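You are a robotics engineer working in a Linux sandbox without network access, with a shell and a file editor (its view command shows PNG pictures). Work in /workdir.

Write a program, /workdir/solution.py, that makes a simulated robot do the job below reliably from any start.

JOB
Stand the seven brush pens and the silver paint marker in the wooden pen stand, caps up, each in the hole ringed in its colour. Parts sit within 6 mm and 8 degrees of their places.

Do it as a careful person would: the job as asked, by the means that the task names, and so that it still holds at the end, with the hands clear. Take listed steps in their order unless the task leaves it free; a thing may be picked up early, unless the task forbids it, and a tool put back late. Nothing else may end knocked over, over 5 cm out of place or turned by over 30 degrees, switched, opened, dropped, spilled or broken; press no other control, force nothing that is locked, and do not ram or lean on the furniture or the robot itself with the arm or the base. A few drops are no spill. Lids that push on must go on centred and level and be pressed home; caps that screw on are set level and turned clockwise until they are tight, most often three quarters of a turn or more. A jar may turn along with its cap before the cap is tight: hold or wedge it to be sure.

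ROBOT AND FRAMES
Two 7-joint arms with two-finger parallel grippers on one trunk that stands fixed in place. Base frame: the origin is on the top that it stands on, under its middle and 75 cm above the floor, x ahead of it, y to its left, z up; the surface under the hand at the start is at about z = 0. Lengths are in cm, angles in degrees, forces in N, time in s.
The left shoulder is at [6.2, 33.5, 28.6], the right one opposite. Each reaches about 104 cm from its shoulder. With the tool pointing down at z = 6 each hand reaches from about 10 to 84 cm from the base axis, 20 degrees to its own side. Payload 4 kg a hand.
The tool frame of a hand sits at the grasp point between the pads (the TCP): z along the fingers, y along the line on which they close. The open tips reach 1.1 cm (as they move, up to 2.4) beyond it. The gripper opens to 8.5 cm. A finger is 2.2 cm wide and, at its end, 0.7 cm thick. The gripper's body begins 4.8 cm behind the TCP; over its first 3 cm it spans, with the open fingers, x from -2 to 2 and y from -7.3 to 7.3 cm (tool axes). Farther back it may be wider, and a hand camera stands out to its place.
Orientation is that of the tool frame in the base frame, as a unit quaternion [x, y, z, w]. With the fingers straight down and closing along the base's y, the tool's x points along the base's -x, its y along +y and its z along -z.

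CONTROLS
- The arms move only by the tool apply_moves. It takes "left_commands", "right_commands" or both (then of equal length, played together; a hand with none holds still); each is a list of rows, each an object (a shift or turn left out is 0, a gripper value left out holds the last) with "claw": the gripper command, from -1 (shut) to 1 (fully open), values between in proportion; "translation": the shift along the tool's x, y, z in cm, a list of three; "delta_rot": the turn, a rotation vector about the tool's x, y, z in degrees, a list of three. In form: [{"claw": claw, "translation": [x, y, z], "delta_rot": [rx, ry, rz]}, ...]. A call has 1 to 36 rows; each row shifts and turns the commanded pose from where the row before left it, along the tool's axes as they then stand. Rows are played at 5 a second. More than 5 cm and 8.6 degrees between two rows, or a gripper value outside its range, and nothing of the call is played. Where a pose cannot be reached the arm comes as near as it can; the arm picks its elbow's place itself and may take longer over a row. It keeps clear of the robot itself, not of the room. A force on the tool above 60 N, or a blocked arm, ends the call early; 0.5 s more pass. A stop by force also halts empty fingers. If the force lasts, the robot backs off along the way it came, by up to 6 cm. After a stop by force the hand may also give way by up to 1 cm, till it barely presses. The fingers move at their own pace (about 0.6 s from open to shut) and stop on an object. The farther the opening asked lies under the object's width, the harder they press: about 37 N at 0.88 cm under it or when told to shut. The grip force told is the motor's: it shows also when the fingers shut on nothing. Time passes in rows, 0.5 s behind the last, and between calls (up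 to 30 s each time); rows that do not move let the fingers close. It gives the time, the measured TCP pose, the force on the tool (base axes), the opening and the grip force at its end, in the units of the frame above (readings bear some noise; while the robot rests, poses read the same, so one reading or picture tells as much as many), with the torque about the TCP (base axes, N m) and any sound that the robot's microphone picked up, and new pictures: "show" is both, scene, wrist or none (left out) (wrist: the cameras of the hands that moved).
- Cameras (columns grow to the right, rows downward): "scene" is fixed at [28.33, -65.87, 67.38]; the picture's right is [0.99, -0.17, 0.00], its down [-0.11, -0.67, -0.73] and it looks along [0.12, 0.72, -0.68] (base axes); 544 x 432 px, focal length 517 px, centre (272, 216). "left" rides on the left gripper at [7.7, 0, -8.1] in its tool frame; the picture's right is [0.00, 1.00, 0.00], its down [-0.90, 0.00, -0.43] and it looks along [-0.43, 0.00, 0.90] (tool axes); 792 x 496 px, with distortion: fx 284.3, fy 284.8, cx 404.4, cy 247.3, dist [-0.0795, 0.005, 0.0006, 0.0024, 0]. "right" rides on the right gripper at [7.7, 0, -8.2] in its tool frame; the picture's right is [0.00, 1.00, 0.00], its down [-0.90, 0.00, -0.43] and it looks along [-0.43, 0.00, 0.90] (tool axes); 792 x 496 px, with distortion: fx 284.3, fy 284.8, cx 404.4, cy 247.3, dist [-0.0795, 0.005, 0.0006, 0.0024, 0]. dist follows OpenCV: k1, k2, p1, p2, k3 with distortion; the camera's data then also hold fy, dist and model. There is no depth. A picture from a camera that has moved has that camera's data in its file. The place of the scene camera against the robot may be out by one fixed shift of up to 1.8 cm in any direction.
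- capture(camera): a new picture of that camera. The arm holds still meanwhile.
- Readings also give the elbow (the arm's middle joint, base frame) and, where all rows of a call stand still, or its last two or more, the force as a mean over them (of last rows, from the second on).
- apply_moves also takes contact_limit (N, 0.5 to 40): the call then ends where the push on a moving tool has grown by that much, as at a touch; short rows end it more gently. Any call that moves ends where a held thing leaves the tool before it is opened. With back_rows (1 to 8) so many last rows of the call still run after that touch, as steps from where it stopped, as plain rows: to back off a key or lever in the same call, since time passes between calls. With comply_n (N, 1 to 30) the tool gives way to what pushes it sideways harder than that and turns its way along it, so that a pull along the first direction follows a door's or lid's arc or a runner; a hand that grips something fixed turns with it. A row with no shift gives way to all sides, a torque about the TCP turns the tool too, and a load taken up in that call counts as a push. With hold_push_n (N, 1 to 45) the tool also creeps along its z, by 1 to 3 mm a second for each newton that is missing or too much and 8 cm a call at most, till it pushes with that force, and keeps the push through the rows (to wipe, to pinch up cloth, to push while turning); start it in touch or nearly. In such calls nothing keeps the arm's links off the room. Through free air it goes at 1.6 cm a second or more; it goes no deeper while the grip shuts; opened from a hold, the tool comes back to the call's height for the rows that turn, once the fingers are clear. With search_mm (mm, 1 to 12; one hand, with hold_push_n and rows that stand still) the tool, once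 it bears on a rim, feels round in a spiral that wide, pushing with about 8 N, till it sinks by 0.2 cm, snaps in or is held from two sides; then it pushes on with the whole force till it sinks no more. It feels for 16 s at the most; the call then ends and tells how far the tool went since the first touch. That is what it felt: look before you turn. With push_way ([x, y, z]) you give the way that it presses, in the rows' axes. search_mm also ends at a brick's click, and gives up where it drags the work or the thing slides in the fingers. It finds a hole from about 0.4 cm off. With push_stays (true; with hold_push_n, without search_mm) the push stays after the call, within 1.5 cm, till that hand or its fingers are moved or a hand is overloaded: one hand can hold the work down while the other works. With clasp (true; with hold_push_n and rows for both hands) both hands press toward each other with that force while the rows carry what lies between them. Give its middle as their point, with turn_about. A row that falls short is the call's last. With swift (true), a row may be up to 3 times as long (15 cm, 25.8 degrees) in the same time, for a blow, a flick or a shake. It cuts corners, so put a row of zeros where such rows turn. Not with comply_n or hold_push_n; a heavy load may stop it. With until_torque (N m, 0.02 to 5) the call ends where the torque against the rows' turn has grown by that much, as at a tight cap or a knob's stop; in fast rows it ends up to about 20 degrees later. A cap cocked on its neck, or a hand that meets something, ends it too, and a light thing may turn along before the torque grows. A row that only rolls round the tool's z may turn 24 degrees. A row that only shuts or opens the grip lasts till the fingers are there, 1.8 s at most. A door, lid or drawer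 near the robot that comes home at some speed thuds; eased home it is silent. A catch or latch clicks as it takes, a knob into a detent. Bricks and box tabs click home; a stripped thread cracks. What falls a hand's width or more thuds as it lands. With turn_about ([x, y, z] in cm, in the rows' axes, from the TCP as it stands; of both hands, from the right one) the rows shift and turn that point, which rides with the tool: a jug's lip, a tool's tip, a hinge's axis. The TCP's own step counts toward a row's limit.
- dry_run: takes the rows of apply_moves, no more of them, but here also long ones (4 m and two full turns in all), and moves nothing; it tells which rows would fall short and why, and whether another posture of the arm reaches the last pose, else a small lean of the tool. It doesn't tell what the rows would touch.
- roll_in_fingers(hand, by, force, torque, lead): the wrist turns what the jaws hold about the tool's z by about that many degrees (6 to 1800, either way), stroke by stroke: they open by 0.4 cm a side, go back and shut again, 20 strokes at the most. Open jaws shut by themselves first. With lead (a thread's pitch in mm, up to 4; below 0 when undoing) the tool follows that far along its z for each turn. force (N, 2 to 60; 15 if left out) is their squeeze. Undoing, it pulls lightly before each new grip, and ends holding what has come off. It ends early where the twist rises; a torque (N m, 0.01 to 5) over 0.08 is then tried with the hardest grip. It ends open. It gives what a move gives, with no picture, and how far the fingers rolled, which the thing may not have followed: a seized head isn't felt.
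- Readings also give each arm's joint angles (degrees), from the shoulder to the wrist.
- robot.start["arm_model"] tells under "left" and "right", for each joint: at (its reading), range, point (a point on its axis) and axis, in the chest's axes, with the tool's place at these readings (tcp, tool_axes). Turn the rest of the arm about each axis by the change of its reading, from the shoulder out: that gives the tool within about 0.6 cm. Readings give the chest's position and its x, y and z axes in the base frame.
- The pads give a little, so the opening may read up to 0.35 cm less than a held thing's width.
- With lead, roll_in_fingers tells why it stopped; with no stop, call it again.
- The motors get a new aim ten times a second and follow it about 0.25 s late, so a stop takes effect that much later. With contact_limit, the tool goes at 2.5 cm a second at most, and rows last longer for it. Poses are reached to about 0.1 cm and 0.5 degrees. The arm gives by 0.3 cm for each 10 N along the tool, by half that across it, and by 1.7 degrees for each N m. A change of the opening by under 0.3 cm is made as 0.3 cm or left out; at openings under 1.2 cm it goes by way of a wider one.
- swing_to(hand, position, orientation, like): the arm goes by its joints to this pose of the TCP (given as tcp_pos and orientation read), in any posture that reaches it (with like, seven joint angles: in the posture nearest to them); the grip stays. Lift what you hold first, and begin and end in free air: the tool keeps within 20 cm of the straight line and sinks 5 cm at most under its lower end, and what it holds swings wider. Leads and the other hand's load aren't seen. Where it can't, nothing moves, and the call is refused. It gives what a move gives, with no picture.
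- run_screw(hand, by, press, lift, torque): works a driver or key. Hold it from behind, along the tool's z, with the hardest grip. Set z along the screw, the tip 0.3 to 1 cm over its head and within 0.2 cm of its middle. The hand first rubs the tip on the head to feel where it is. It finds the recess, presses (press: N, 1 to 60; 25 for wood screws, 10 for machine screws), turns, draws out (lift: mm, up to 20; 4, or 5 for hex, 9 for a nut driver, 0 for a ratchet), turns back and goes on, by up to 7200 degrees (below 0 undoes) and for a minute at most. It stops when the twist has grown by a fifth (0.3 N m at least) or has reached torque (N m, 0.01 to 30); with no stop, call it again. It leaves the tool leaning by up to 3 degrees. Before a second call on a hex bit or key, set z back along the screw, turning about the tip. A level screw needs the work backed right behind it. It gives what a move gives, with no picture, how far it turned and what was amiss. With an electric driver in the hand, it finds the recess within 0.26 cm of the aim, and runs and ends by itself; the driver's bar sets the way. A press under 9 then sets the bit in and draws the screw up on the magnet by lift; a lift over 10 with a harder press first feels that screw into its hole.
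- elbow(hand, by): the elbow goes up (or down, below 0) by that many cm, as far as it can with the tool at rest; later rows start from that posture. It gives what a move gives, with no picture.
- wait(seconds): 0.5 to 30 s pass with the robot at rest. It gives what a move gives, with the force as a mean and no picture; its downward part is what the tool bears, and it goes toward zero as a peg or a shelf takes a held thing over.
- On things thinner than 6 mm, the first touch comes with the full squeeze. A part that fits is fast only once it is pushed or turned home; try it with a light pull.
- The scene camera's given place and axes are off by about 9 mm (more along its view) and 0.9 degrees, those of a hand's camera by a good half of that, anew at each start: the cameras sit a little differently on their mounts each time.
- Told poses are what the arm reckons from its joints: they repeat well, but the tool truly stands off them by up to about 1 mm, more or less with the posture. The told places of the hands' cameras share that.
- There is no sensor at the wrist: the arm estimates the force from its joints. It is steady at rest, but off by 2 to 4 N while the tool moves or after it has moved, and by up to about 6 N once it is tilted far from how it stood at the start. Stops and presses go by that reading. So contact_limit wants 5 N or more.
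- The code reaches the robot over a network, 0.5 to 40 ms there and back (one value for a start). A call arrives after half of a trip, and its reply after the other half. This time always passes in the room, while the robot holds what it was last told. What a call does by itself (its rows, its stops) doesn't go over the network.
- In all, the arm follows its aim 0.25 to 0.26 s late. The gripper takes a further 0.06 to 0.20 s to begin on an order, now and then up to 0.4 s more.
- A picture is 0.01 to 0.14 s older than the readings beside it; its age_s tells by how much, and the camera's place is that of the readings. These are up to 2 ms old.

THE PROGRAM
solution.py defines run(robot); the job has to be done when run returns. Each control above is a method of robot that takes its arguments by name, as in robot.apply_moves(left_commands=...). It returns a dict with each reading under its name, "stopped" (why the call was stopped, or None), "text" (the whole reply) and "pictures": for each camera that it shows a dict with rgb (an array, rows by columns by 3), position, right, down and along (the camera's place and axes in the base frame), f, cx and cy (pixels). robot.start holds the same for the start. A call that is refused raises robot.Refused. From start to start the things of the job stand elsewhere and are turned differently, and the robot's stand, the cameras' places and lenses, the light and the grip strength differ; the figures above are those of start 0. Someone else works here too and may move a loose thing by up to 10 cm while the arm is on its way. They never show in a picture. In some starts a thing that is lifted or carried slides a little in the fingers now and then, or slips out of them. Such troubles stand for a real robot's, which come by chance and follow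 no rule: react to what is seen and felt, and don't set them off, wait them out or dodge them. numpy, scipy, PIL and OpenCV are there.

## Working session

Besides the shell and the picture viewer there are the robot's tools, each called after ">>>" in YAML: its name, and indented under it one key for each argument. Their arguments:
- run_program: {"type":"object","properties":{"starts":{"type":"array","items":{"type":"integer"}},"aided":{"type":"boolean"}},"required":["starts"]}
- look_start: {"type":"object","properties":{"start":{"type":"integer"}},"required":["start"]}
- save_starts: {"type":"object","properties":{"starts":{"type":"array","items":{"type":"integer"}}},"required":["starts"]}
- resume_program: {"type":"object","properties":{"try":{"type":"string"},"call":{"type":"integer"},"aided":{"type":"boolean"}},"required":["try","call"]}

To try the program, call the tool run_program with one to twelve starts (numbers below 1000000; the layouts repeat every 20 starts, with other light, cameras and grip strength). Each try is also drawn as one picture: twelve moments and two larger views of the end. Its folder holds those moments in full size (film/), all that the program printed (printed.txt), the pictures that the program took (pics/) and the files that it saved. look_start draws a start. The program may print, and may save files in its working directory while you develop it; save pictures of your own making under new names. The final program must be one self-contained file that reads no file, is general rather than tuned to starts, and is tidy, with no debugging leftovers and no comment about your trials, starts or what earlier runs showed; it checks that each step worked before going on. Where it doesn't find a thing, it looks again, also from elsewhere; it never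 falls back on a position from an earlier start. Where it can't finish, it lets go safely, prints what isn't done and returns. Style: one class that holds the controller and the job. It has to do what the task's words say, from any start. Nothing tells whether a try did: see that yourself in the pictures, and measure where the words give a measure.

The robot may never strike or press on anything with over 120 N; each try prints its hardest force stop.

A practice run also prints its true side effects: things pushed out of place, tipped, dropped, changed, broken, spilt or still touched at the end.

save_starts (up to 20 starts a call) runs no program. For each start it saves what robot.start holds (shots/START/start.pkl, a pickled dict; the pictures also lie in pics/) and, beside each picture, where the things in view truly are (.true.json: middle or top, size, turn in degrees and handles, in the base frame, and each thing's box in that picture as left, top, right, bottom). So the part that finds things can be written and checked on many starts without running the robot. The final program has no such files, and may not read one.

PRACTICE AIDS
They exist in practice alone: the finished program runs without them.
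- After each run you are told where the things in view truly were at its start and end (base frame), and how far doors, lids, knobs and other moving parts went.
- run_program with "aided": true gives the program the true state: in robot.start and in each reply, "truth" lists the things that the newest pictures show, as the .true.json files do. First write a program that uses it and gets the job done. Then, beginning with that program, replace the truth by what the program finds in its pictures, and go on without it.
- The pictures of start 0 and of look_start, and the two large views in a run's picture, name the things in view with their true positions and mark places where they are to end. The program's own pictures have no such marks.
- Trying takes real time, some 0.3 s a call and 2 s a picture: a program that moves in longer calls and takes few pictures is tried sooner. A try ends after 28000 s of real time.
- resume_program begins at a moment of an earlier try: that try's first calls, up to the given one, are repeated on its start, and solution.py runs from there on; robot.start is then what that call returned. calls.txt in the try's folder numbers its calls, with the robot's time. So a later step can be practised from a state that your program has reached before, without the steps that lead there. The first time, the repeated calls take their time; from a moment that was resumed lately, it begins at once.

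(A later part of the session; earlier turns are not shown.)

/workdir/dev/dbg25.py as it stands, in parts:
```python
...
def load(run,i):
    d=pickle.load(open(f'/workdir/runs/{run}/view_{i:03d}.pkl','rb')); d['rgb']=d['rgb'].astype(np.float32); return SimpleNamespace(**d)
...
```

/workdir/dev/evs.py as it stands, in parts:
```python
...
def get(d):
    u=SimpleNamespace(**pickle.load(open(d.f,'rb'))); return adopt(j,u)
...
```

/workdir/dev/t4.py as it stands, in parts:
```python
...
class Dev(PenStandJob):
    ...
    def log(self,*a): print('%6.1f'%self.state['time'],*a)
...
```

View /workdir/runs/017_start420/film.png

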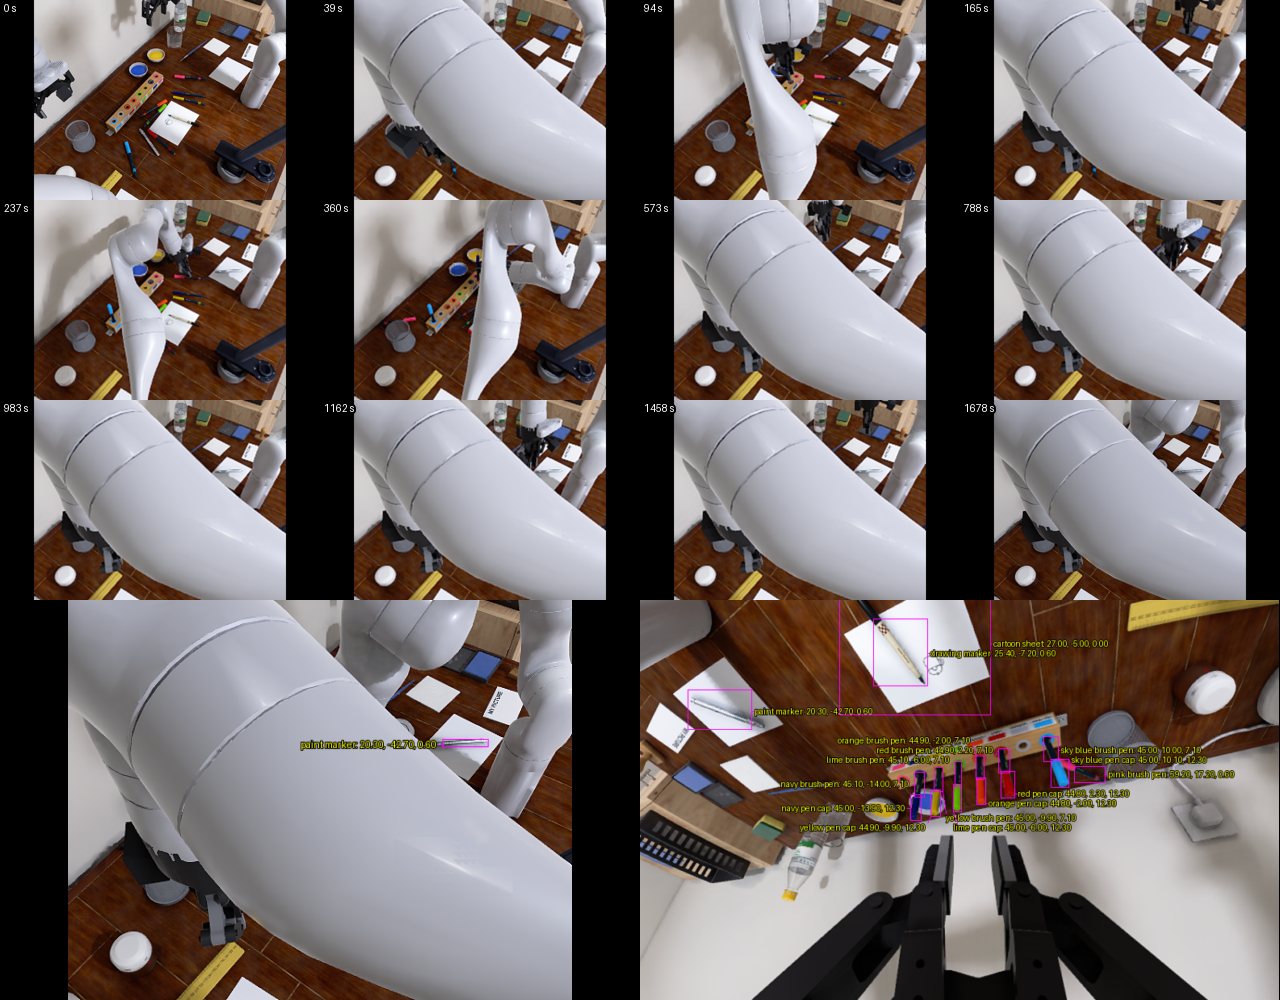

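```bash
cd /workdir; cut -c1-230 runs/017_start420/log.txt | head -90
```

```text
  45.7 stand [45.03 -4.02  4.2   0.06] {'left': array([ 0.  ,  0.05,  1.12, -0.03, -0.3 ,  0.24]), 'right': array([-0.27, -0.39, -0.59,  0.22, -0.36, -0.05])} {'left': array([0.99, 0.96, 0.88], dtype=float32), 'right': array([0.98
  62.6 doubtful set()
  62.6 PEN silver
  62.6   pick left lean 25 grasp 8.2 cost 171 [ 29.77   8.09   0.58 339.02   0.  ]
  69.7     pick v 12 silver score 0.78 moved [ 0.06 -0.05  0.   -0.36  0.  ] err [-0.14 -0.02 -0.02] truth ([29.6, 8.2, 0.6], -22.0, 90)
  87.5     let go, tail at [ 15.47 -46.81   0.56]
Trouble: laid on paper on purpose.
  90.5 PEN silver
  90.5   find again silver
Trouble: the silver pen isn't to be seen.
 181.2 PEN sky blue
 181.2   pick right lean 25 grasp 8.2 cost 212 [ 31.37  17.15   0.58 324.03   0.  ]
 194.9     pick v 27 sky blue score 0.87 moved [-0.02  0.    0.   -0.42  0.  ] err [ 0.15 -0.05 -0.02] truth ([30.8, 17.5, 0.6], -37.0, 90)
 209.4     gauge v 28 q 0.99 tail shift [ 0.15 -0.04 -0.03] tilt -0.2 err [ 0.14 -0.05  0.  ] 1
 216.6     stop short by [0.08 0.02 0.52] F [-0.9, 1.8, 2.6] w 1.03 stopped in row 25 (right hand): the force on the tool change
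 216.6     let go, tail at [45.1   9.99  0.52]
 223.5     stands v 29 sky blue score 0.72 moved [ 0.    0.03  0.15  0.   -0.08] err [0.02 0.01 0.15] truth ([45.0, 10.0, 7.1], -14.0, 0)
 223.5 PEN pink
 223.5   pick left lean 25 grasp 8.2 cost 194 [ 33.97 -28.44   0.58  27.2    0.  ]
 233.5     pick v 30 pink score 0.86 moved [-0.02  0.06  0.    1.48  0.  ] err [ 0.11  0.07 -0.02] truth ([33.4, -28.7, 0.6], 28.0, 90)
 244.1 DROP mid at [46.77  1.32 23.97]
Trouble: let go on purpose.
 255.5     stands v 31 pink score 0.07 moved [ 0.   -0.65  2.09  0.   13.31] err [-14.16 -35.76   8.61] truth ([59.2, 17.2, 0.6], 228.0, 90)
 257.3     stands v 32 pink score 0.07 moved [0.   0.4  2.83 0.   9.67] err [-14.16 -34.73   9.33] truth ([59.2, 17.2, 0.6], 228.0, 90)
 260.6     stands v 33 pink score 0.07 moved [ 0.   -1.08  2.04  0.   -1.52] err [-14.16 -36.31   8.54] truth ([59.2, 17.2, 0.6], 228.0, 90)
 260.6 PEN pink
 260.6   find again pink
Trouble: the pink pen isn't to be seen.
 323.7     stands v 42 pink score 0.06 moved [ 0.   -0.65  1.78  0.    9.21] err [-14.16 -35.79   8.29] truth ([59.2, 17.2, 0.6], 228.0, 90)
 326.4     stands v 43 pink score 0.08 moved [0.   0.23 3.84 0.   2.37] err [-14.16 -34.97  10.34] truth ([59.2, 17.2, 0.6], 228.0, 90)
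 329.5     stands v 44 pink score 0.08 moved [ 0.   -1.13  2.85  0.    7.13] err [-14.16 -36.29   9.35] truth ([59.2, 17.2, 0.6], 228.0, 90)
 329.5 PEN navy
 329.5   pick left lean 25 grasp 8.2 cost 189 [ 29.31 -19.89   0.58  25.05   0.  ]
 345.1     pick v 45 navy score 0.83 moved [-0.01  0.06  0.   -0.12  0.  ] err [ 0.04  0.06 -0.02] truth ([28.8, -20.1, 0.6], 24.0, 90)
 361.2     gauge v 46 q 0.76 tail shift [-0.02 -0.   -0.22] tilt -0.1 err [-0.04  0.02 -0.08] 0
 366.4     stop short by [-0.03 -0.03  2.61] F [-2.6, -0.5, 1.5] w 1.03 stopped in row 15 (left hand): the force on the tool changed
 370.9     let go, tail at [ 45.09 -14.1    0.52]
 389.9     stands v 47 navy score 0.58 moved [ 0.    0.1  -0.03  0.    0.77] err [-0.06  0.09 -0.03] truth ([45.1, -14.0, 7.1], 0.0, 0)
 389.9 PEN lime
 389.9   pick left lean 25 grasp 8.2 cost 303 [ 34.98  -2.87   0.58 265.48   0.  ]
 411.6     pick v 48 lime score 0.83 moved [-0.14 -0.02  0.   -0.56  0.  ] err [-0.01 -0.1  -0.02] truth ([34.9, -2.3, 0.6], 265.0, 90)
 431.6     gauge v 49 q 0.95 tail shift [ 0.09  0.03 -0.08] tilt -0.1 err [-0.06 -0.04 -0.04] 1
 436.5     stop short by [-0.06 -0.07  2.62] F [-2.1, -0.3, 1.9] w 1.03 stopped in row 15 (left hand): the force on the tool changed
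 440.9     let go, tail at [45.14 -6.06  0.56]
 447.9     stands v 50 lime score 0.68 moved [-0.   -0.05  0.28  0.   -1.62] err [-0.07 -0.09  0.28] truth ([45.1, -6.0, 7.1], 16.0, 0)
 447.9 PEN orange
 447.9   pick left lean 25 grasp 8.2 cost 242 [ 37.53  -5.17   0.58 252.6    0.  ]
 461.1     pick v 51 orange score 0.72 moved [-0.19 -0.    0.   -1.3   0.  ] err [-0.09 -0.1  -0.02] truth ([37.6, -4.6, 0.6], 251.0, 90)
 479.9     gauge v 52 q 1.00 tail shift [-0.05 -0.01 -0.07] tilt -0.1 err [ 0.    0.   -0.06] 0
 486.9     stop short by [-0.1  -0.08  0.54] F [-1.1, -0.1, 3.8] w 1.03 stopped in row 25 (left hand): the force on the tool changed
 486.9     let go, tail at [44.93 -2.09  0.54]
 493.9     stands v 53 orange score 0.61 moved [-0.   -0.02 -0.25  0.   -3.34] err [ 0.13 -0.07 -0.24] truth ([44.9, -2.0, 7.1], 16.0, 0)
 493.9 PEN yellow
 493.9   pick left lean 25 grasp 8.2 cost 139 [ 27.53 -17.09   0.58  16.46   0.  ]
 497.1     pick v 54 yellow score 0.83 moved [0.01 0.05 0.   0.72 0.  ] err [ 0.17  0.01 -0.02] truth ([26.9, -17.2, 0.6], 17.0, 90)
 512.4     gauge v 55 q 0.91 tail shift [-0.04 -0.01 -0.2 ] tilt -0.1 err [-0.06 -0.04 -0.06] 1
 519.4     stop short by [0.   0.06 0.53] F [-1.5, -0.6, 3.3] w 1.03 stopped in row 25 (left hand): the force on the tool changed
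 519.4     let go, tail at [45.03 -9.96  0.53]
 526.0     stands v 56 yellow score 0.78 moved [ 0.    0.02 -0.05  0.   -2.  ] err [ 0.04 -0.11 -0.05] truth ([45.0, -9.9, 7.1], 16.0, 0)
 526.0 PEN red
 526.0   pick left lean 25 grasp 8.2 cost 174 [ 26.45   5.43   0.58 350.09   0.  ]
 530.4     pick v 57 red score 0.77 moved [-0.02  0.01  0.    0.26  0.  ] err [ 0.14 -0.08 -0.02] truth ([25.8, 5.6, 0.6], -9.0, 90)
 547.3     gauge v 58 q 1.00 tail shift [-0.01 -0.01 -0.15] tilt 0.1 err [-0.07 -0.03 -0.07] 1
 554.4     stop short by [-0.05 -0.09  0.56] F [-2.4, -0.6, 3.1] w 1.03 stopped in row 25 (left hand): the force on the tool changed
 554.4     let go, tail at [44.98  1.89  0.57]
 561.2     stands v 59 red score 0.63 moved [ 0.    0.22 -0.02  0.   -3.86] err [ 0.13 -0.03 -0.02] truth ([44.9, 2.2, 7.1], 31.0, 3)
 561.2 PEN pink
 561.2   find again pink
Trouble: the pink pen isn't to be seen.
 636.4     stands v 68 pink score 0.06 moved [ 0.   -0.59  1.59  0.   12.11] err [-14.16 -35.7    8.1 ] truth ([59.2, 17.2, 0.6], 228.0, 90)
 639.2     stands v 69 pink score 0.09 moved [0.   0.19 3.96 0.   8.22] err [-14.16 -34.96  10.46] truth ([59.2, 17.2, 0.6], 228.0, 90)
 642.2     stands v 70 pink score 0.09 moved [ 0.   -1.12  2.53  0.   -0.21] err [-14.16 -36.34   9.03] truth ([59.2, 17.2, 0.6], 228.0, 90)
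 642.2 PEN silver
 642.2   find again silver
Trouble: the silver pen isn't to be seen.
 734.5     stands v 85 pink score 0.08 moved [ 0.   -0.52  2.78  0.   13.28] err [-14.16 -35.62   9.29] truth ([59.2, 17.2, 0.6], 228.0, 90)
 736.9     stands v 86 pink score 0.01 moved [ 0.    0.52 -1.55  0.    5.62] err [-14.16 -34.65   4.95] truth ([59.2, 17.2, 0.6], 228.0, 90)
 739.9     stands v 87 pink score 0.07 moved [ 0.   -0.92  2.4   0.   10.83] err [-14.16 -36.04   8.91] truth ([59.2, 17.2, 0.6], 228.0, 90)
 739.9 PEN pink
 739.9   find again pink
Trouble: the pink pen isn't to be seen.
 820.1     stands v 96 pink score 0.07 moved [ 0.   -0.6   1.78  0.   11.79] err [-14.16 -35.72   8.3 ] truth ([59.2, 17.2, 0.6], 228.0, 90)
 822.9     stands v 97 pink score 0.01 moved [ 0.    0.57 -1.51  0.    6.  ] err [-14.16 -34.6    4.99] truth ([59.2, 17.2, 0.6], 228.0, 90)
 825.9     stands v 98 pink score 0.08 moved [ 0.   -1.32  2.36  0.    2.19] err [-14.16 -36.52   8.86] truth ([59.2, 17.2, 0.6], 228.0, 90)
 825.9 PEN silver
 825.9   find again silver
Trouble: the silver pen isn't to be seen.
 921.5     stands v 114 pink score 0.07 moved [ 0.   -0.71  2.07  0.   11.69] err [-14.16 -35.83   8.58] truth ([59.2, 17.2, 0.6], 228.0, 90)
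 924.3     stands v 115 pink score 0.10 moved [0.   0.72 3.87 0.   8.95] err [-14.16 -34.42  10.37] truth ([59.2, 17.2, 0.6], 228.0, 90)
 927.3     stands v 116 pink score 0.06 moved [ 0.   -1.22  1.97  0.    8.25] err [-14.16 -36.37   8.48] truth ([59.2, 17.2, 0.6], 228.0, 90)
```

```bash
cd /workdir; cut -c1-230 runs/017_start421/log.txt | head -100
```

```text
  44.5 stand [50.01  1.1   4.2  -0.01] {'left': array([-0.2 ,  0.22,  0.31, -0.46, -0.38, -0.49]), 'right': array([-0.41,  0.16, -0.11, -0.22, -0.3 , -0.64])} {'left': array([0.98, 1.  , 1.02], dtype=float32), 'right': array([1.08
  61.5 doubtful set()
  61.5 PEN sky blue
  61.5   pick left lean 25 grasp 7.4 cost 224 [39.57 21.43  0.58  2.45  0.  ]
  67.7     pick v 12 sky blue score 0.86 moved [ 0.05  0.06  0.   -0.43  0.  ] err [ 0.11  0.17 -0.02] truth ([39.0, 21.3, 0.6], 2.0, 90)
  85.3     gauge v 13 q 1.00 tail shift [ 0.01  0.01 -0.17] tilt -0.1 err [0.05 0.04 0.07] 0
  92.2     stop short by [0.11 0.04 0.62] F [3.8, -2.4, -5.5] w 1.04 stopped in row 25 (left hand): the force on the tool changed
  92.2     let go, tail at [50.17 15.2   0.64]
 100.2     stands v 14 sky blue score 0.73 moved [ 0.   -0.05 -0.36  0.   -0.77] err [ 0.21  0.15 -0.36] truth ([49.8, 14.9, 7.1], 30.0, 2)
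 100.2 PEN navy
 100.2   pick left lean 25 grasp 7.4 cost 154 [ 42.45 -23.27   0.58  23.76   0.  ]
 105.5     pick v 15 navy score 0.85 moved [-0.13  0.01  0.    1.06  0.  ] err [-0.03  0.13 -0.02] truth ([41.9, -23.6, 0.6], 24.0, 90)
 121.2     gauge v 16 q 0.77 tail shift [-0.02 -0.01 -0.13] tilt 0.0 err [0.02 0.08 0.05] 0
 128.2     stop short by [-0.04 -0.08  0.63] F [3.2, -0.2, -4.5] w 1.04 stopped in row 25 (left hand): the force on the tool changed
 128.2     let go, tail at [50.02 -8.99  0.65]
 133.3     stands v 17 navy score 0.55 moved [ 0.   -0.1   0.06  0.   -1.15] err [ 0.01 -0.01  0.06] truth ([50.0, -9.0, 7.1], 30.0, 0)
 133.3 PEN silver
 133.3   pick right lean 25 grasp 8.2 cost 172 [ 34.94  13.08   0.58 337.72   0.  ]
 141.7     pick v 18 silver score 0.80 moved [-0.04  0.04  0.    0.69  0.  ] err [-0.07  0.07 -0.02] truth ([34.6, 13.2, 0.6], -22.0, 90)
 152.7 DROP mid at [44.48 -0.47 15.26]
Trouble: let go on purpose.
 159.7     stands v 19 silver score 0.01 moved [ 0.   -0.61 -0.    0.   -4.09] err [ 7.91 14.06  5.1 ] truth ([42.1, -3.6, 1.8], 132.0, 102)
 167.1     stands v 20 silver score 0.02 moved [ 0.   -0.09 -0.    0.   15.14] err [ 7.91 14.72  5.11] truth ([42.1, -3.6, 1.8], 132.0, 102)
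 170.6     stands v 21 silver score 0.11 moved [  0.    -0.72  -0.     0.   -12.77] err [ 7.91 13.9   5.11] truth ([42.1, -3.6, 1.8], 132.0, 102)
 170.6 PEN silver
 170.6   find again silver
 178.2     measure_pen v 24 silver score 0.49 moved [ 0.23 -0.17  0.    1.86  0.  ] err [-6.98  6.54 -1.22] truth ([42.1, -3.6, 1.8], 132.0, 102)
 178.2     measure_pen v 24 silver score 0.55 moved [ 0.06 -0.28 -0.23  0.5   2.83] err [-6.97  6.56 -0.91] truth ([42.1, -3.6, 1.8], 132.0, 102)
 191.5     measure_pen v 27 silver score 0.53 moved [ 0.01  0.    0.   -0.19  0.  ] err [-6.85  6.62 -1.22] truth ([42.1, -3.6, 1.8], 132.0, 102)
 191.5     measure_pen v 27 silver score 0.53 moved [-0.03  0.01 -0.15 -0.1   0.41] err [-6.89  6.63 -1.37] truth ([42.1, -3.6, 1.8], 132.0, 102)
 205.4     measure_pen v 30 silver score 0.35 moved [ 0.02 -0.02  0.    0.71  0.  ] err [-0.15 -0.27 -1.22] truth ([42.1, -3.6, 1.8], 132.0, 102)
 205.4     measure_pen v 30 silver score 0.35 moved [ 0.06 -0.09 -0.25  0.48  1.56] err [-0.14 -0.28 -1.34] truth ([42.1, -3.6, 1.8], 132.0, 102)
 218.2     measure_pen v 33 silver score 0.57 moved [-0.04 -0.11  0.   -0.11  0.  ] err [-6.93  6.61 -1.22] truth ([42.1, -3.6, 1.8], 132.0, 102)
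 218.2     measure_pen v 33 silver score 0.57 moved [-0.06 -0.08 -0.13  0.28  1.31] err [-6.95  6.64 -1.36] truth ([42.1, -3.6, 1.8], 132.0, 102)
 218.2   pick left lean 25 grasp 8.2 cost 246 [ 35.02   2.64   0.58 247.91   0.  ]
 234.9     pick v 34 silver score 0.56 moved [ 0.21  0.34  0.   -0.16  0.  ] err [-6.72  6.95 -1.22] truth ([42.1, -3.6, 1.8], 132.0, 102)
 240.2     stop short by [ 0.07 -0.04  0.97] F [1.0, -0.1, -2.5] w 1.8 stopped in row 6 (left hand): the force on the tool changed 
 242.2     pick v 35 silver score 0.59 moved [-0.11 -0.06  0.   -0.68  0.  ] err [-10.23   6.39  -0.52] truth ([45.5, -3.1, 1.1], -75.0, 96)
 247.6     stop short by [ 0.08 -0.07  0.94] F [3.0, 1.7, -1.9] w 1.8 stopped in row 7 (left hand): the force on the tool changed 
 249.9     pick v 36 silver score 0.58 moved [-0.42 -0.12  0.   -2.42  0.  ] err [-10.63   6.26  -0.52] truth ([45.5, -3.1, 1.1], -75.0, 96)
 255.0     stop short by [ 0.06 -0.11  1.12] F [2.4, -1.9, 0.0] w 1.84 stopped in row 6 (left hand): the force on the tool changed 
 257.3     pick v 37 silver score 0.52 moved [ 0.55  0.32  0.   -0.55  0.  ] err [-10.08   6.58  -0.52] truth ([45.5, -3.1, 1.1], -75.0, 96)
 276.6     gauge v 38 q 0.32 tail shift [ 0.02  0.01 -0.17] tilt -0.1 err [ 4.51 14.23 11.55] 96
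 279.5     stop short by [ 0.   -0.01  5.19] F [2.3, -1.3, -5.5] w 1.4 stopped in row 4 (left hand): the force on the tool changed 
 280.4     gauge v 39 q 0.32 tail shift [ 0.01  0.01 -0.18] tilt 0.0 err [ 4.51 14.17 11.47] 96
 283.2     stop short by [0.07 0.03 5.19] F [4.0, -1.2, -4.1] w 1.4 stopped in row 4 (left hand): the force on the tool changed 
 284.1     gauge v 40 q 0.32 tail shift [-0.   -0.   -0.18] tilt 0.1 err [ 4.52 14.24 11.48] 96
 286.8     stop short by [-0.   -0.03  5.22] F [2.9, 0.3, -5.0] w 1.4 stopped in row 4 (left hand): the force on the tool changed 
 287.7     gauge v 41 q 0.33 tail shift [-0.01 -0.01 -0.15] tilt 0.1 err [ 4.77 14.37 11.5 ] 96
 290.6     stop short by [ 0.06 -0.06  5.21] F [2.6, -1.4, -4.4] w 1.4 stopped in row 4 (left hand): the force on the tool changed 
 291.6     gauge v 42 q 0.33 tail shift [-0.08 -0.04 -0.22] tilt 0.5 err [ 4.28 14.06 11.47] 96
 294.4     stop short by [-0.01 -0.05  5.21] F [3.4, 0.1, -4.3] w 1.4 stopped in row 3 (left hand): the force on the tool changed 
 295.3     gauge v 43 q 0.33 tail shift [-0.07 -0.04 -0.2 ] tilt 0.6 err [ 4.39 14.48 11.49] 96
 301.4     stop short by [ 0.1  -0.07  1.61] F [4.0, -1.8, -3.9] w 1.4 stopped in row 19 (left hand): the force on the tool changed
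 318.5     let go, tail at [50.02 10.83  1.41]
 326.4     stands v 44 silver score 0.10 moved [ 0.    0.04 -0.    0.   -0.84] err [ 4.51 14.24  5.8 ] truth ([45.5, -3.1, 1.1], -75.0, 96)
 328.6     stands v 45 silver score 0.15 moved [ 0.    0.19 -0.    0.    2.14] err [ 4.51 14.41  5.8 ] truth ([45.5, -3.1, 1.1], -75.0, 96)
 332.2     stands v 46 silver score 0.25 moved [ 0.    0.48 -0.    0.   -2.05] err [ 4.51 14.67  5.8 ] truth ([45.5, -3.1, 1.1], -75.0, 96)
Trouble: the silver pen doesn't stand in its hole.
 335.0     stands v 47 silver score 0.12 moved [ 0.    0.07 -0.    0.   -1.11] err [ 4.51 14.26  5.8 ] truth ([45.5, -3.1, 1.1], -75.0, 96)
 337.2     stands v 48 silver score 0.13 moved [ 0.    0.18 -0.    0.    1.34] err [ 4.51 14.39  5.8 ] truth ([45.5, -3.1, 1.1], -75.0, 96)
 340.8     stands v 49 silver score 0.25 moved [ 0.    0.51 -0.    0.   -1.99] err [ 4.51 14.7   5.8 ] truth ([45.5, -3.1, 1.1], -75.0, 96)
 340.8 PEN pink
 340.8   pick left lean 30 grasp 8.2 cost 153 [ 34.02 -17.28   0.58  24.61   0.  ]
 345.1     pick v 50 pink score 0.87 moved [ 0.01  0.12  0.   -0.5   0.  ] err [ 0.07  0.23 -0.02] truth ([33.5, -17.6, 0.6], 24.0, 90)
 360.6     gauge v 51 q 0.96 tail shift [ 0.09  0.05 -0.37] tilt -0.3 err [ 0.1   0.09 -0.09] 1
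 367.7     stop short by [ 0.02 -0.04  0.54] F [3.6, 0.9, -4.5] w 1.04 stopped in row 25 (left hand): the force on the tool changed
 367.7     let go, tail at [ 50.03 -12.95   0.54]
 381.5     stands v 52 pink score 0.63 moved [ 0.   -0.17  0.13  0.    4.77] err [0.11 0.17 0.13] truth ([49.9, -13.2, 7.1], 31.0, 2)
 381.5 PEN yellow
 381.5   pick left lean 25 grasp 8.2 cost 147 [ 32.45 -12.05   0.58  16.19   0.  ]
 389.9     pick v 53 yellow score 0.88 moved [0.03 0.12 0.   1.25 0.  ] err [ 0.1   0.12 -0.02] truth ([31.9, -12.2, 0.6], 17.0, 90)
 406.1     gauge v 54 q 0.93 tail shift [ 0.1   0.06 -0.32] tilt -0.4 err [ 0.1   0.11 -0.06] 1
 412.9     stop short by [0.01 0.02 0.6 ] F [3.1, -1.6, -3.3] w 1.04 stopped in row 24 (left hand): the force on the tool changed
 412.9     let go, tail at [49.99 -4.87  0.59]
 418.1     stands v 55 yellow score 0.64 moved [ 0.   -0.08  0.15  0.   -1.55] err [ 0.01 -0.09  0.15] truth ([50.0, -4.9, 7.1], 30.0, 0)
 418.1 PEN lime
 418.1   pick right lean 25 grasp 7.4 cost 217 [ 39.92   2.16   0.58 265.61   0.  ]
 426.3     pick v 56 lime score 0.10 moved [-1.66 -1.78  0.   -0.96  0.  ] err [-11.89 -10.22  -6.52] truth ([50.2, 11.1, 7.1], 186.0, 3)
Trouble: the lime pen isn't where it was.
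 432.8     stands v 57 silver score 0.07 moved [ 0.    0.08 -0.    0.    2.06] err [ 4.51 14.3   5.8 ] truth ([45.5, -3.1, 1.1], -75.0, 96)
 440.3     stands v 58 silver score 0.15 moved [ 0.    0.16 -0.    0.    0.63] err [ 4.51 14.37  5.8 ] truth ([45.5, -3.1, 1.1], -75.0, 96)
 443.8     stands v 59 silver score 0.24 moved [ 0.    0.52 -0.    0.   -1.99] err [ 4.51 14.71  5.8 ] truth ([45.5, -3.1, 1.1], -75.0, 96)
 443.8 PEN red
 443.8   pick right lean 25 grasp 8.2 cost 149 [ 31.44  10.51   0.58 350.13   0.  ]
 452.0     pick v 60 red score 0.82 moved [-0.13  0.08  0.    0.64  0.  ] err [ 0.12  0.07 -0.02] truth ([30.7, 10.6, 0.6], -9.0, 90)
 468.0     gauge v 61 q 0.89 tail shift [ 0.03 -0.02 -0.32] tilt 0.1 err [-0.01  0.04 -0.02] 1
 475.1     stop short by [-0.07  0.04  0.52] F [-0.3, -0.1, 0.4] w 1.08 stopped in row 25 (right hand): the force on the tool change
 475.1     let go, tail at [49.99  7.14  0.54]
 482.2     stands v 62 red score 0.58 moved [ 0.   -0.16  0.1   0.   -1.41] err [ 0.01 -0.07  0.1 ] truth ([50.0, 7.0, 7.1], -32.0, 0)
 482.2 PEN lime
 482.2   find again lime
 486.9     measure_pen v 64 lime score 0.29 moved [ 0.   -0.01  0.   -0.37  0.  ] err [ 1.63  2.56 -6.52] truth ([50.2, 11.1, 7.1], 186.0, 3)
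 486.9     measure_pen v 64 lime score 0.30 moved [-0.03 -0.01 -0.7  -0.66 -7.71] err [ 1.59  2.56 -7.16] truth ([50.2, 11.1, 7.1], 186.0, 3)
Trouble: the lime pen isn't to be seen.
 557.8     stands v 79 silver score 0.08 moved [ 0.    0.06 -0.    0.   -0.64] err [ 4.51 14.26  5.8 ] truth ([45.5, -3.1, 1.1], -75.0, 96)
 560.0     stands v 80 silver score 0.16 moved [ 0.    0.05 -0.    0.   -3.69] err [ 4.51 14.23  5.8 ] truth ([45.5, -3.1, 1.1], -75.0, 96)
 563.7     stands v 81 silver score 0.24 moved [ 0.    0.53 -0.    0.   -2.06] err [ 4.51 14.72  5.8 ] truth ([45.5, -3.1, 1.1], -75.0, 96)
 563.7 PEN orange
 563.7   pick right lean 25 grasp 8.2 cost 217 [ 42.    -1.06   0.58 254.92   0.  ]
```

View /workdir/runs/017_start421/film.png

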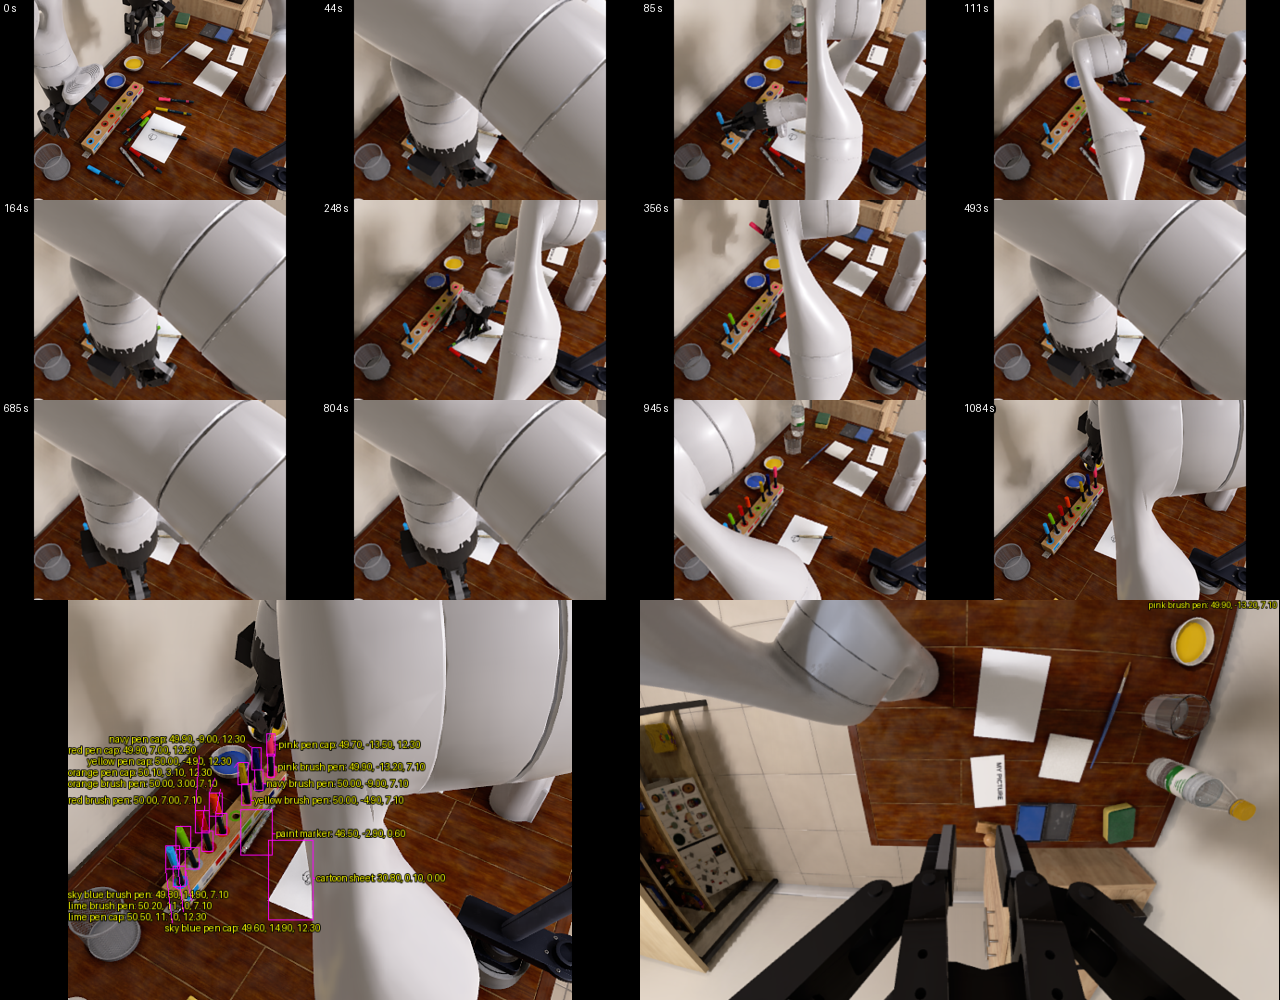

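```bash
cd /workdir; cat dev/evs2.py | head -60; cat dev/fake.py | head -40; cat > dev/show.py <<'E'
import sys,pickle,cv2,numpy as np
run=sys.argv[1]; out=sys.argv[2]; ims=[]
for n in sys.argv[3:]:
    d=pickle.load(open(f'runs/{run}/view_{int(n):03d}.pkl','rb')); im=d['rgb'].copy()
    cv2.putText(im,f"{n} {d['tag']} {d['hand']}",(5,20),0,0.6,(255,255,0),2); ims.append(im)
while len(ims)%2: ims.append(np.zeros_like(ims[0]))
cv2.imwrite(out,np.vstack([np.hstack(ims[i:i+2]) for i in range(0,len(ims),2)])[...,::-1])
E
python dev/show.py 017_start421 pics/s421.png 29 30 33 34
```

```text
from off import *
O=sorted(sum((pickle.load(open(f'/tmp/evs{p}.pkl','rb')) for p in (0,1)),[]),key=lambda o:o[:2])
hit=lambda o:np.abs(o[7][:2]).max()<2 and abs(o[7][2])<20
for tag in('survey','measure_pen','pick'):
  for paper in (0,1):
    T=[o for o in O if o[2]==tag and o[3] and (o[0] in('400','401') and o[1]>(12 if o[0]=='400' else 25) and o[:2]!=('400',70))==paper]; H=[o for o in T if hit(o)]
    if H: print(tag,'paper' if paper else 'wood',len(H),'of',len(T),'score',np.percentile([o[5] for o in H],[0,10,50]),'err',np.mean([o[7] for o in H],0),np.std([o[7] for o in H],0),np.abs([o[7] for o in H]).max(0),'flip %.2f'%max(o[6] for o in H),'missed',[(o[0],o[1],round(o[4]),round(float(o[5]),2)) for o in T if not hit(o)])
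print('false',[(o[0],o[1],round(float(o[5]),2)) for o in sorted(O,key=lambda o:-o[5]) if not hit(o)][:10])
import pickle,numpy as np,sys,time
from scipy.spatial.transform import Rotation
class Fake:
    class Refused(Exception): pass
    def __init__(s,st): s.start=pickle.load(open(f'/workdir/shots/{st}/start.pkl','rb'))
    def swing_to(s,hand,position,orientation,like):
        return {hand+'_tcp_pos':position,hand+'_orientation':orientation,hand+'_joint angles':like,'stopped':None}
    def capture(s,camera): return s.start
```

View /workdir/pics/s421.png

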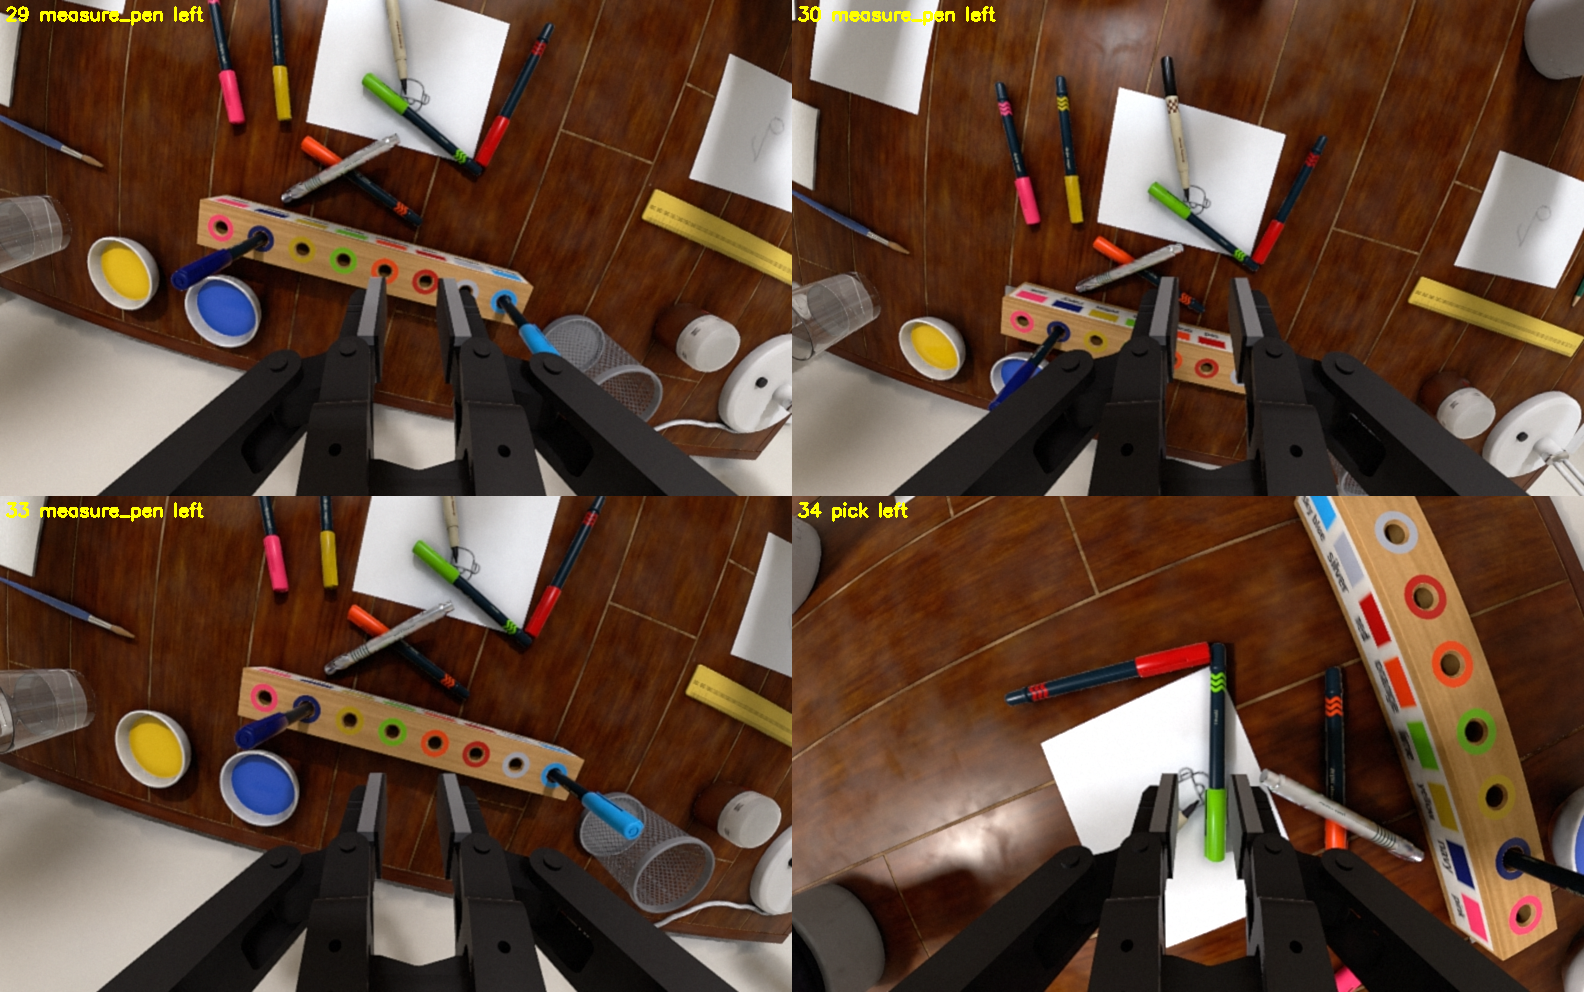

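```bash
cd /workdir; cat dev/off.py dev/evs.py; grep -n "measure_pen\|find again\|pick v.*silver" runs/017_start409/log.txt | cut -c1-200 | head -30; python - <<'E'
import pickle
for run in ('017_start420','017_start409'):
  for n in range(12,28):
    d=pickle.load(open(f'runs/{run}/view_{n:03d}.pkl','rb')); print(run,n,d['tag'],d['hand'],d['place'].round(0),d['truth'].get('paint marker',{}).get('box'))
E
```

```text
import sys,pickle,glob,numpy as np,cv2
sys.path[:0]=['/workdir/dev']
from types import SimpleNamespace
import fake
np.set_printoptions(suppress=True,linewidth=200,precision=2)
def views(run):
    out=[]
    for f in sorted(glob.glob(f'/workdir/runs/{run}/view_*.pkl')):
        d=pickle.load(open(f,'rb')); d['rgb']=d['rgb'].astype(np.float32); out.append(SimpleNamespace(**d))
    return out
def save(f,rgb): cv2.imwrite('/workdir/pics/'+f,np.ascontiguousarray(np.clip(rgb,0,255).astype(np.uint8)[...,::-1]))
def tile(ims,cols):
    ims=list(ims)
    while len(ims)%cols: ims.append(np.zeros_like(ims[0]))
    return np.vstack([np.hstack(ims[i:i+cols]) for i in range(0,len(ims),cols)])
ORDER=['pink','navy','yellow','lime','orange','red','silver','sky blue']
def tname(c): return 'paint marker' if c=='silver' else c+' brush pen'
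def cname(c): return 'paint marker cap' if c=='silver' else c+' pen cap'
def prep(j,v):
    """sets the job's state to the view's, and rebuilds the view's mask"""
    from scipy.spatial.transform import Rotation
    j.state[v.hand+'_width']=v.width; j.state[v.hand+'_tcp_pos']=v.tool[0]; j.state[v.hand+'_orientation']=Rotation.from_matrix(v.tool[1]).as_quat()
    j.state[v.hand+'_joint angles']=v.joints
    w=j.view_of(v.hand,dict(rgb=v.rgb if not hasattr(v,'raw') else v.raw,position=v.place,right=v.axes[:,0],down=v.axes[:,1],along=v.axes[:,2],f=v.focus[0],fy=v.focus[1],cx=v.middle[0],cy=v.middle[1],dist=v.dist))
    for k in ('truth','tag','info','width','joints'): setattr(w,k,getattr(v,k))
    return w
def true_pen(v,c):
    t=v.truth.get(tname(c))
    if not t: return None
    y=np.radians(t['yaw']+90); a=np.radians(t['tilt']); d=np.array([np.cos(y),np.sin(y),0])
    k=v.truth.get(cname(c))
    if t['tilt']<85:
        d=np.array([0,0,1.]) if not k else np.subtract(k['centre'],t['centre']); d=d/np.linalg.norm(d)
    return np.array(t['centre'])-(6.3 if c=='silver' else 6.5)*d,d
RUNS=['010_start0']+[f'011_start{i}' for i in (1,2,5,6,7,8)]
def setup(j,V):
    """mount, stand and gain from a run's calibration views"""
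    for h in ('left','right'):
        us=[u for u in V if u.hand==h]; j.mount[h]=us[-1].mount; j.stand=us[-1].stand; j.gain[h]=np.ones(3,np.float32)
        H=j.holes(); P=((H[1:]+H[:-1])/2)[:,None]+np.linspace(-1.2,1.2,9)[:,None]*j.heading(j.stand[3])
        j.gain[h]=np.float32((168,127,78)/np.median([j.sample(prep(j,u),P)[0] for u in us[:4]],(0,1,2)))
def adopt(j,u):
    j.mount[u.hand]=u.mount; j.stand=u.stand; j.gain[u.hand]=u.info['gain']; j.hole_of={c:i for i,c in enumerate(ORDER)}
    return prep(j,u)
from off import *
from core import *
j=PenStandJob(fake.Fake(0)); D=pickle.load(open('/tmp/sv.pkl','rb'))
def get(d):
    u=SimpleNamespace(**pickle.load(open(d.f,'rb'))); return adopt(j,u)
part=int(sys.argv[1]); out=[]
S=[d for d in D if d.tag in('survey','measure_pen') and (d.run[:3]!='016' or d.c=='silver') or d.tag=='pick' and d.c=='silver']
S=[d for d in S if not(d.run=='016_start401' and d.i>115)]
for d in S[part::2]:
    v=get(d); place,axes=j.camera(v); ray=v.tool[1]@(-.26,0,.966); mid=(place-ray*place[2]/ray[2])[:2]
    if d.run=='013_start106' and d.i>=31 and d.pen is not None and d.pen[3]<200: d.pen=np.array([28.5+.37,.7-.16,.58,337,0])
    if d.tag=='pick':
        if d.kind!='lying' or np.linalg.norm(d.pen[:2]-v.tool[0][:2])>6: continue
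        pen,sc=j.fit_pen([v],'silver',d.pen,(.4,.4,0,2.5,0)); fl=j.fit_pen([v],'silver',d.pen+(0,0,0,180,0),(.4,.4,0,2.5,0))[1]
    else: (pen,sc),fl=j.spot_pen(v,'silver',mid,(26,46) if d.tag=='survey' else (20,20)),0
    e=np.full(3,99.)
    if d.pen is not None and pen is not None and d.pen[4]==0:
        x=(pen-d.pen); e=np.array([x[:3]@j.heading(d.pen[3]),x[:3]@j.heading(d.pen[3]+90),(x[3]+180)%360-180])
    inreach=d.kind=='lying' and (np.abs(d.pen[:2]-mid)<((24,42) if d.tag=='survey' else 18)).all()
    out.append((d.run[-3:],d.i,d.tag,inreach,d.dist,sc,fl,e,pen))
pickle.dump(out,open(f'/tmp/evs{part}.pkl','wb'))
12: 106.9     pick v 15 silver score 0.81 moved [-0.19  0.13  0.    0.52  0.  ] err [-0.17  0.12 -0.02] truth ([29.6, 8.2, 0.6], -22.0, 90)
16: 124.0   find again silver
27: 280.4   find again navy
68: 624.7   find again navy
74: 703.5   find again silver
80: 793.2   find again navy
86: 876.5   find again silver
92: 966.0   find again navy
98:1050.0   find again silver
104:1139.9   find again navy
110:1224.0   find again silver
116:1313.3   find again navy
122:1398.4   find again silver
123:1476.5     measure_pen v 164 silver score 0.36 moved [ 0.01  0.01  0.   -0.09  0.  ] err [ -1.07 -96.29  -0.02] truth ([20.5, 35.1, 0.6], -40.0, 90)
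124:1476.5     measure_pen v 164 silver score 0.55 moved [-0.    0.23  0.09 -0.76 -1.37] err [ -1.51 -96.43   1.67] truth ([20.5, 35.1, 0.6], -40.0, 90)
126:1493.2     pick v 165 silver score 0.13 moved [ 0.46  1.03  0.   -1.02  0.  ] err [ -1.04 -95.4    1.67] truth ([20.5, 35.1, 0.6], -40.0, 90)
132:1505.9   find again navy
138:1570.6   find again silver
017_start420 12 pick left [28.  9. 19.] None
017_start420 13 survey left [31. -5. 34.] None
017_start420 14 survey right [ 31. -27.  34.] None
017_start420 15 measure_pen right [ 22. -47.  30.] None
017_start420 16 survey left [31. 19. 34.] None
017_start420 17 survey right [ 50. -19.  34.] None
017_start420 18 survey right [50.  5. 34.] None
017_start420 19 survey right [ 16. -17.  34.] None
017_start420 20 measure_pen right [ 21. -47.  30.] None
017_start420 21 survey left [16. 10. 34.] None
017_start420 22 survey right [ 33. -51.  34.] None
017_start420 23 measure_pen right [ 22. -47.  30.] None
017_start420 24 measure_pen right [ 22. -47.  30.] None
017_start420 25 measure_pen right [ 22. -47.  30.] None
017_start420 26 measure_pen right [ 22. -47.  30.] None
017_start420 27 pick right [29. 19. 19.] None
017_start409 12 pick right [31. 18. 19.] None
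017_start409 13 insert right [33. 13. 11.] None
017_start409 14 inspect right [26. 10. 27.] None
017_start409 15 pick right [28.  9. 19.] None
017_start409 16 survey right [31. -3. 34.] None
017_start409 17 measure_pen left [25. 34. 29.] None
017_start409 18 survey right [ 31. -27.  34.] None
017_start409 19 survey left [31. 19. 34.] None
017_start409 20 survey right [ 50. -13.  34.] None
017_start409 21 survey right [50. 11. 34.] None
017_start409 22 survey right [ 16. -17.  34.] None
017_start409 23 survey left [16. 10. 34.] None
017_start409 24 survey right [ 33. -51.  34.] None
017_start409 25 measure_pen left [25. 34. 30.] None
017_start409 26 pick left [ 27. -21.  19.] None
017_start409 27 inspect right [27. -9. 27.] None
```

```bash
cd /workdir; cat dev/summ.py; python - <<'E'
import glob,re,numpy as np
for f in sorted(glob.glob('runs/01[2-7]*/log.txt')):
    G=[]
    for l in open(f):
        m=re.search(r'gauge v (\d+) q ([\d.]+) tail shift \[(.*?)\] tilt (\S+)',l)
        if m: G.append((float(m[2]),*map(float,m[3].split()),float(m[4])))
    G=np.array(G); print(f[5:-8],len(G),'qmin %.2f'%G[:,0].min(),'max shift',np.abs(G[:,1:]).max(0).round(2))
E
```

```text
import sys,re,glob,numpy as np
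num=lambda s:np.array(re.findall(r'-?\d+\.?\d*',s),float)
P=[];G=[];S=[]
for f in sorted(sum((glob.glob(f'/workdir/runs/{a}/log.txt') for a in sys.argv[1:]),[])):
    L=open(f).read().splitlines(); print('==',f.split('/')[-2],L[-1][:60]); cur=''
    for l in L:
        show=False
        if 'PEN' in l: cur=l.split('PEN')[1]; n=0
        m=re.search(r'pick v \d+ .* score (\S+) moved \[(.*?)\] err \[(.*?)\]',l)
        if m:
            e=num(m[3]); P.append([float(m[1]),*e]); show=float(m[1])<0.65 or np.abs(e).max()>0.3 or np.abs(num(m[2])[:2]).max()>0.5
        m=re.search(r'gauge v \d+ q (\S+) tail shift \[(.*?)\] tilt (\S+) err \[(.*?)\]',l)
        if m:
            e=num(m[4]); G.append([float(m[1]),*e]); n+=1; show=float(m[1])<0.8 or np.abs(e[:2]).max()>0.25 or np.abs(num(m[2])).max()>0.4 or n>1
        m=re.search(r'stands v \d+ .* score (\S+)',l)
        if m: S.append(float(m[1])); show=S[-1]<0.36
        m=re.search(r'stop short by \[(.*?)\]',l)
        if m:
            z=num(m[1])[2]; show=not(0.3<z<0.85 or 2.3<z<3.4) or num(l.split('] w')[1])[0]>1.3 or 'force' not in l
        m=re.search(r'let go, tail at \[(.*?)\]',l)
        if m: show=num(m[1])[2]>0.95
        if show or any(k in l for k in ('Trouble','again','round','measure_pen','Giving')) or ('doubtful' in l and 'set()' not in l): print(cur,'|',re.sub(r' +',' ',l)[:175])
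print('pick',np.mean(P,0).round(2),np.std(P,0).round(2),'gauge',np.mean(G,0).round(2),np.std(G,0).round(2),'stands',np.percentile(S,[0,5,50]))
012_start13 8 qmin 0.85 max shift [0.36 0.1  0.38 1.2 ]
012_start8 8 qmin 0.65 max shift [0.32 0.19 0.25 0.9 ]
013_start100 8 qmin 0.79 max shift [0.09 0.05 0.28 0.9 ]
013_start101 15 qmin 0.60 max shift [0.48 0.28 0.32 5.4 ]
013_start102 8 qmin 0.93 max shift [0.11 0.07 0.35 0.8 ]
013_start103 8 qmin 0.91 max shift [0.1  0.05 0.25 0.6 ]
013_start104 8 qmin 0.93 max shift [0.15 0.04 0.4  0.6 ]
013_start105 11 qmin 0.88 max shift [0.57 0.33 0.25 2.7 ]
013_start106 8 qmin 0.75 max shift [0.09 0.02 0.23 0.7 ]
013_start107 8 qmin 0.75 max shift [0.18 0.1  0.18 2.1 ]
015_start304 8 qmin 0.84 max shift [0.17 0.09 0.18 0.8 ]
015_start306 8 qmin 0.88 max shift [0.13 0.03 0.23 0.7 ]
015_start314 8 qmin 0.76 max shift [0.15 0.09 0.23 0.5 ]
015_start315 8 qmin 0.83 max shift [0.07 0.02 0.2  0.6 ]
015_start316 8 qmin 0.52 max shift [0.1  0.06 0.28 0.5 ]
015_start317 8 qmin 0.76 max shift [0.18 0.05 0.18 0.6 ]
015_start318 8 qmin 0.77 max shift [0.2  0.1  0.23 0.6 ]
015_start319 12 qmin 0.51 max shift [0.16 0.09 0.2  0.5 ]
016_start400 10 qmin 0.43 max shift [ 3.94  1.07  2.05 14.9 ]
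016_start401 13 qmin 0.25 max shift [ 2.48  1.43  1.32 15.2 ]
016_start413 22 qmin 0.23 max shift [ 2.83  0.75  1.12 12.9 ]
017_start409 6 qmin 0.90 max shift [0.03 0.01 0.22 0.5 ]
017_start420 6 qmin 0.76 max shift [0.15 0.04 0.22 0.2 ]
017_start421 12 qmin 0.32 max shift [0.1  0.06 0.37 0.6 ]
```

```bash
cd /workdir; cat dev/core.py dev/t4.py > solution.py
```

```text
(no output)
```

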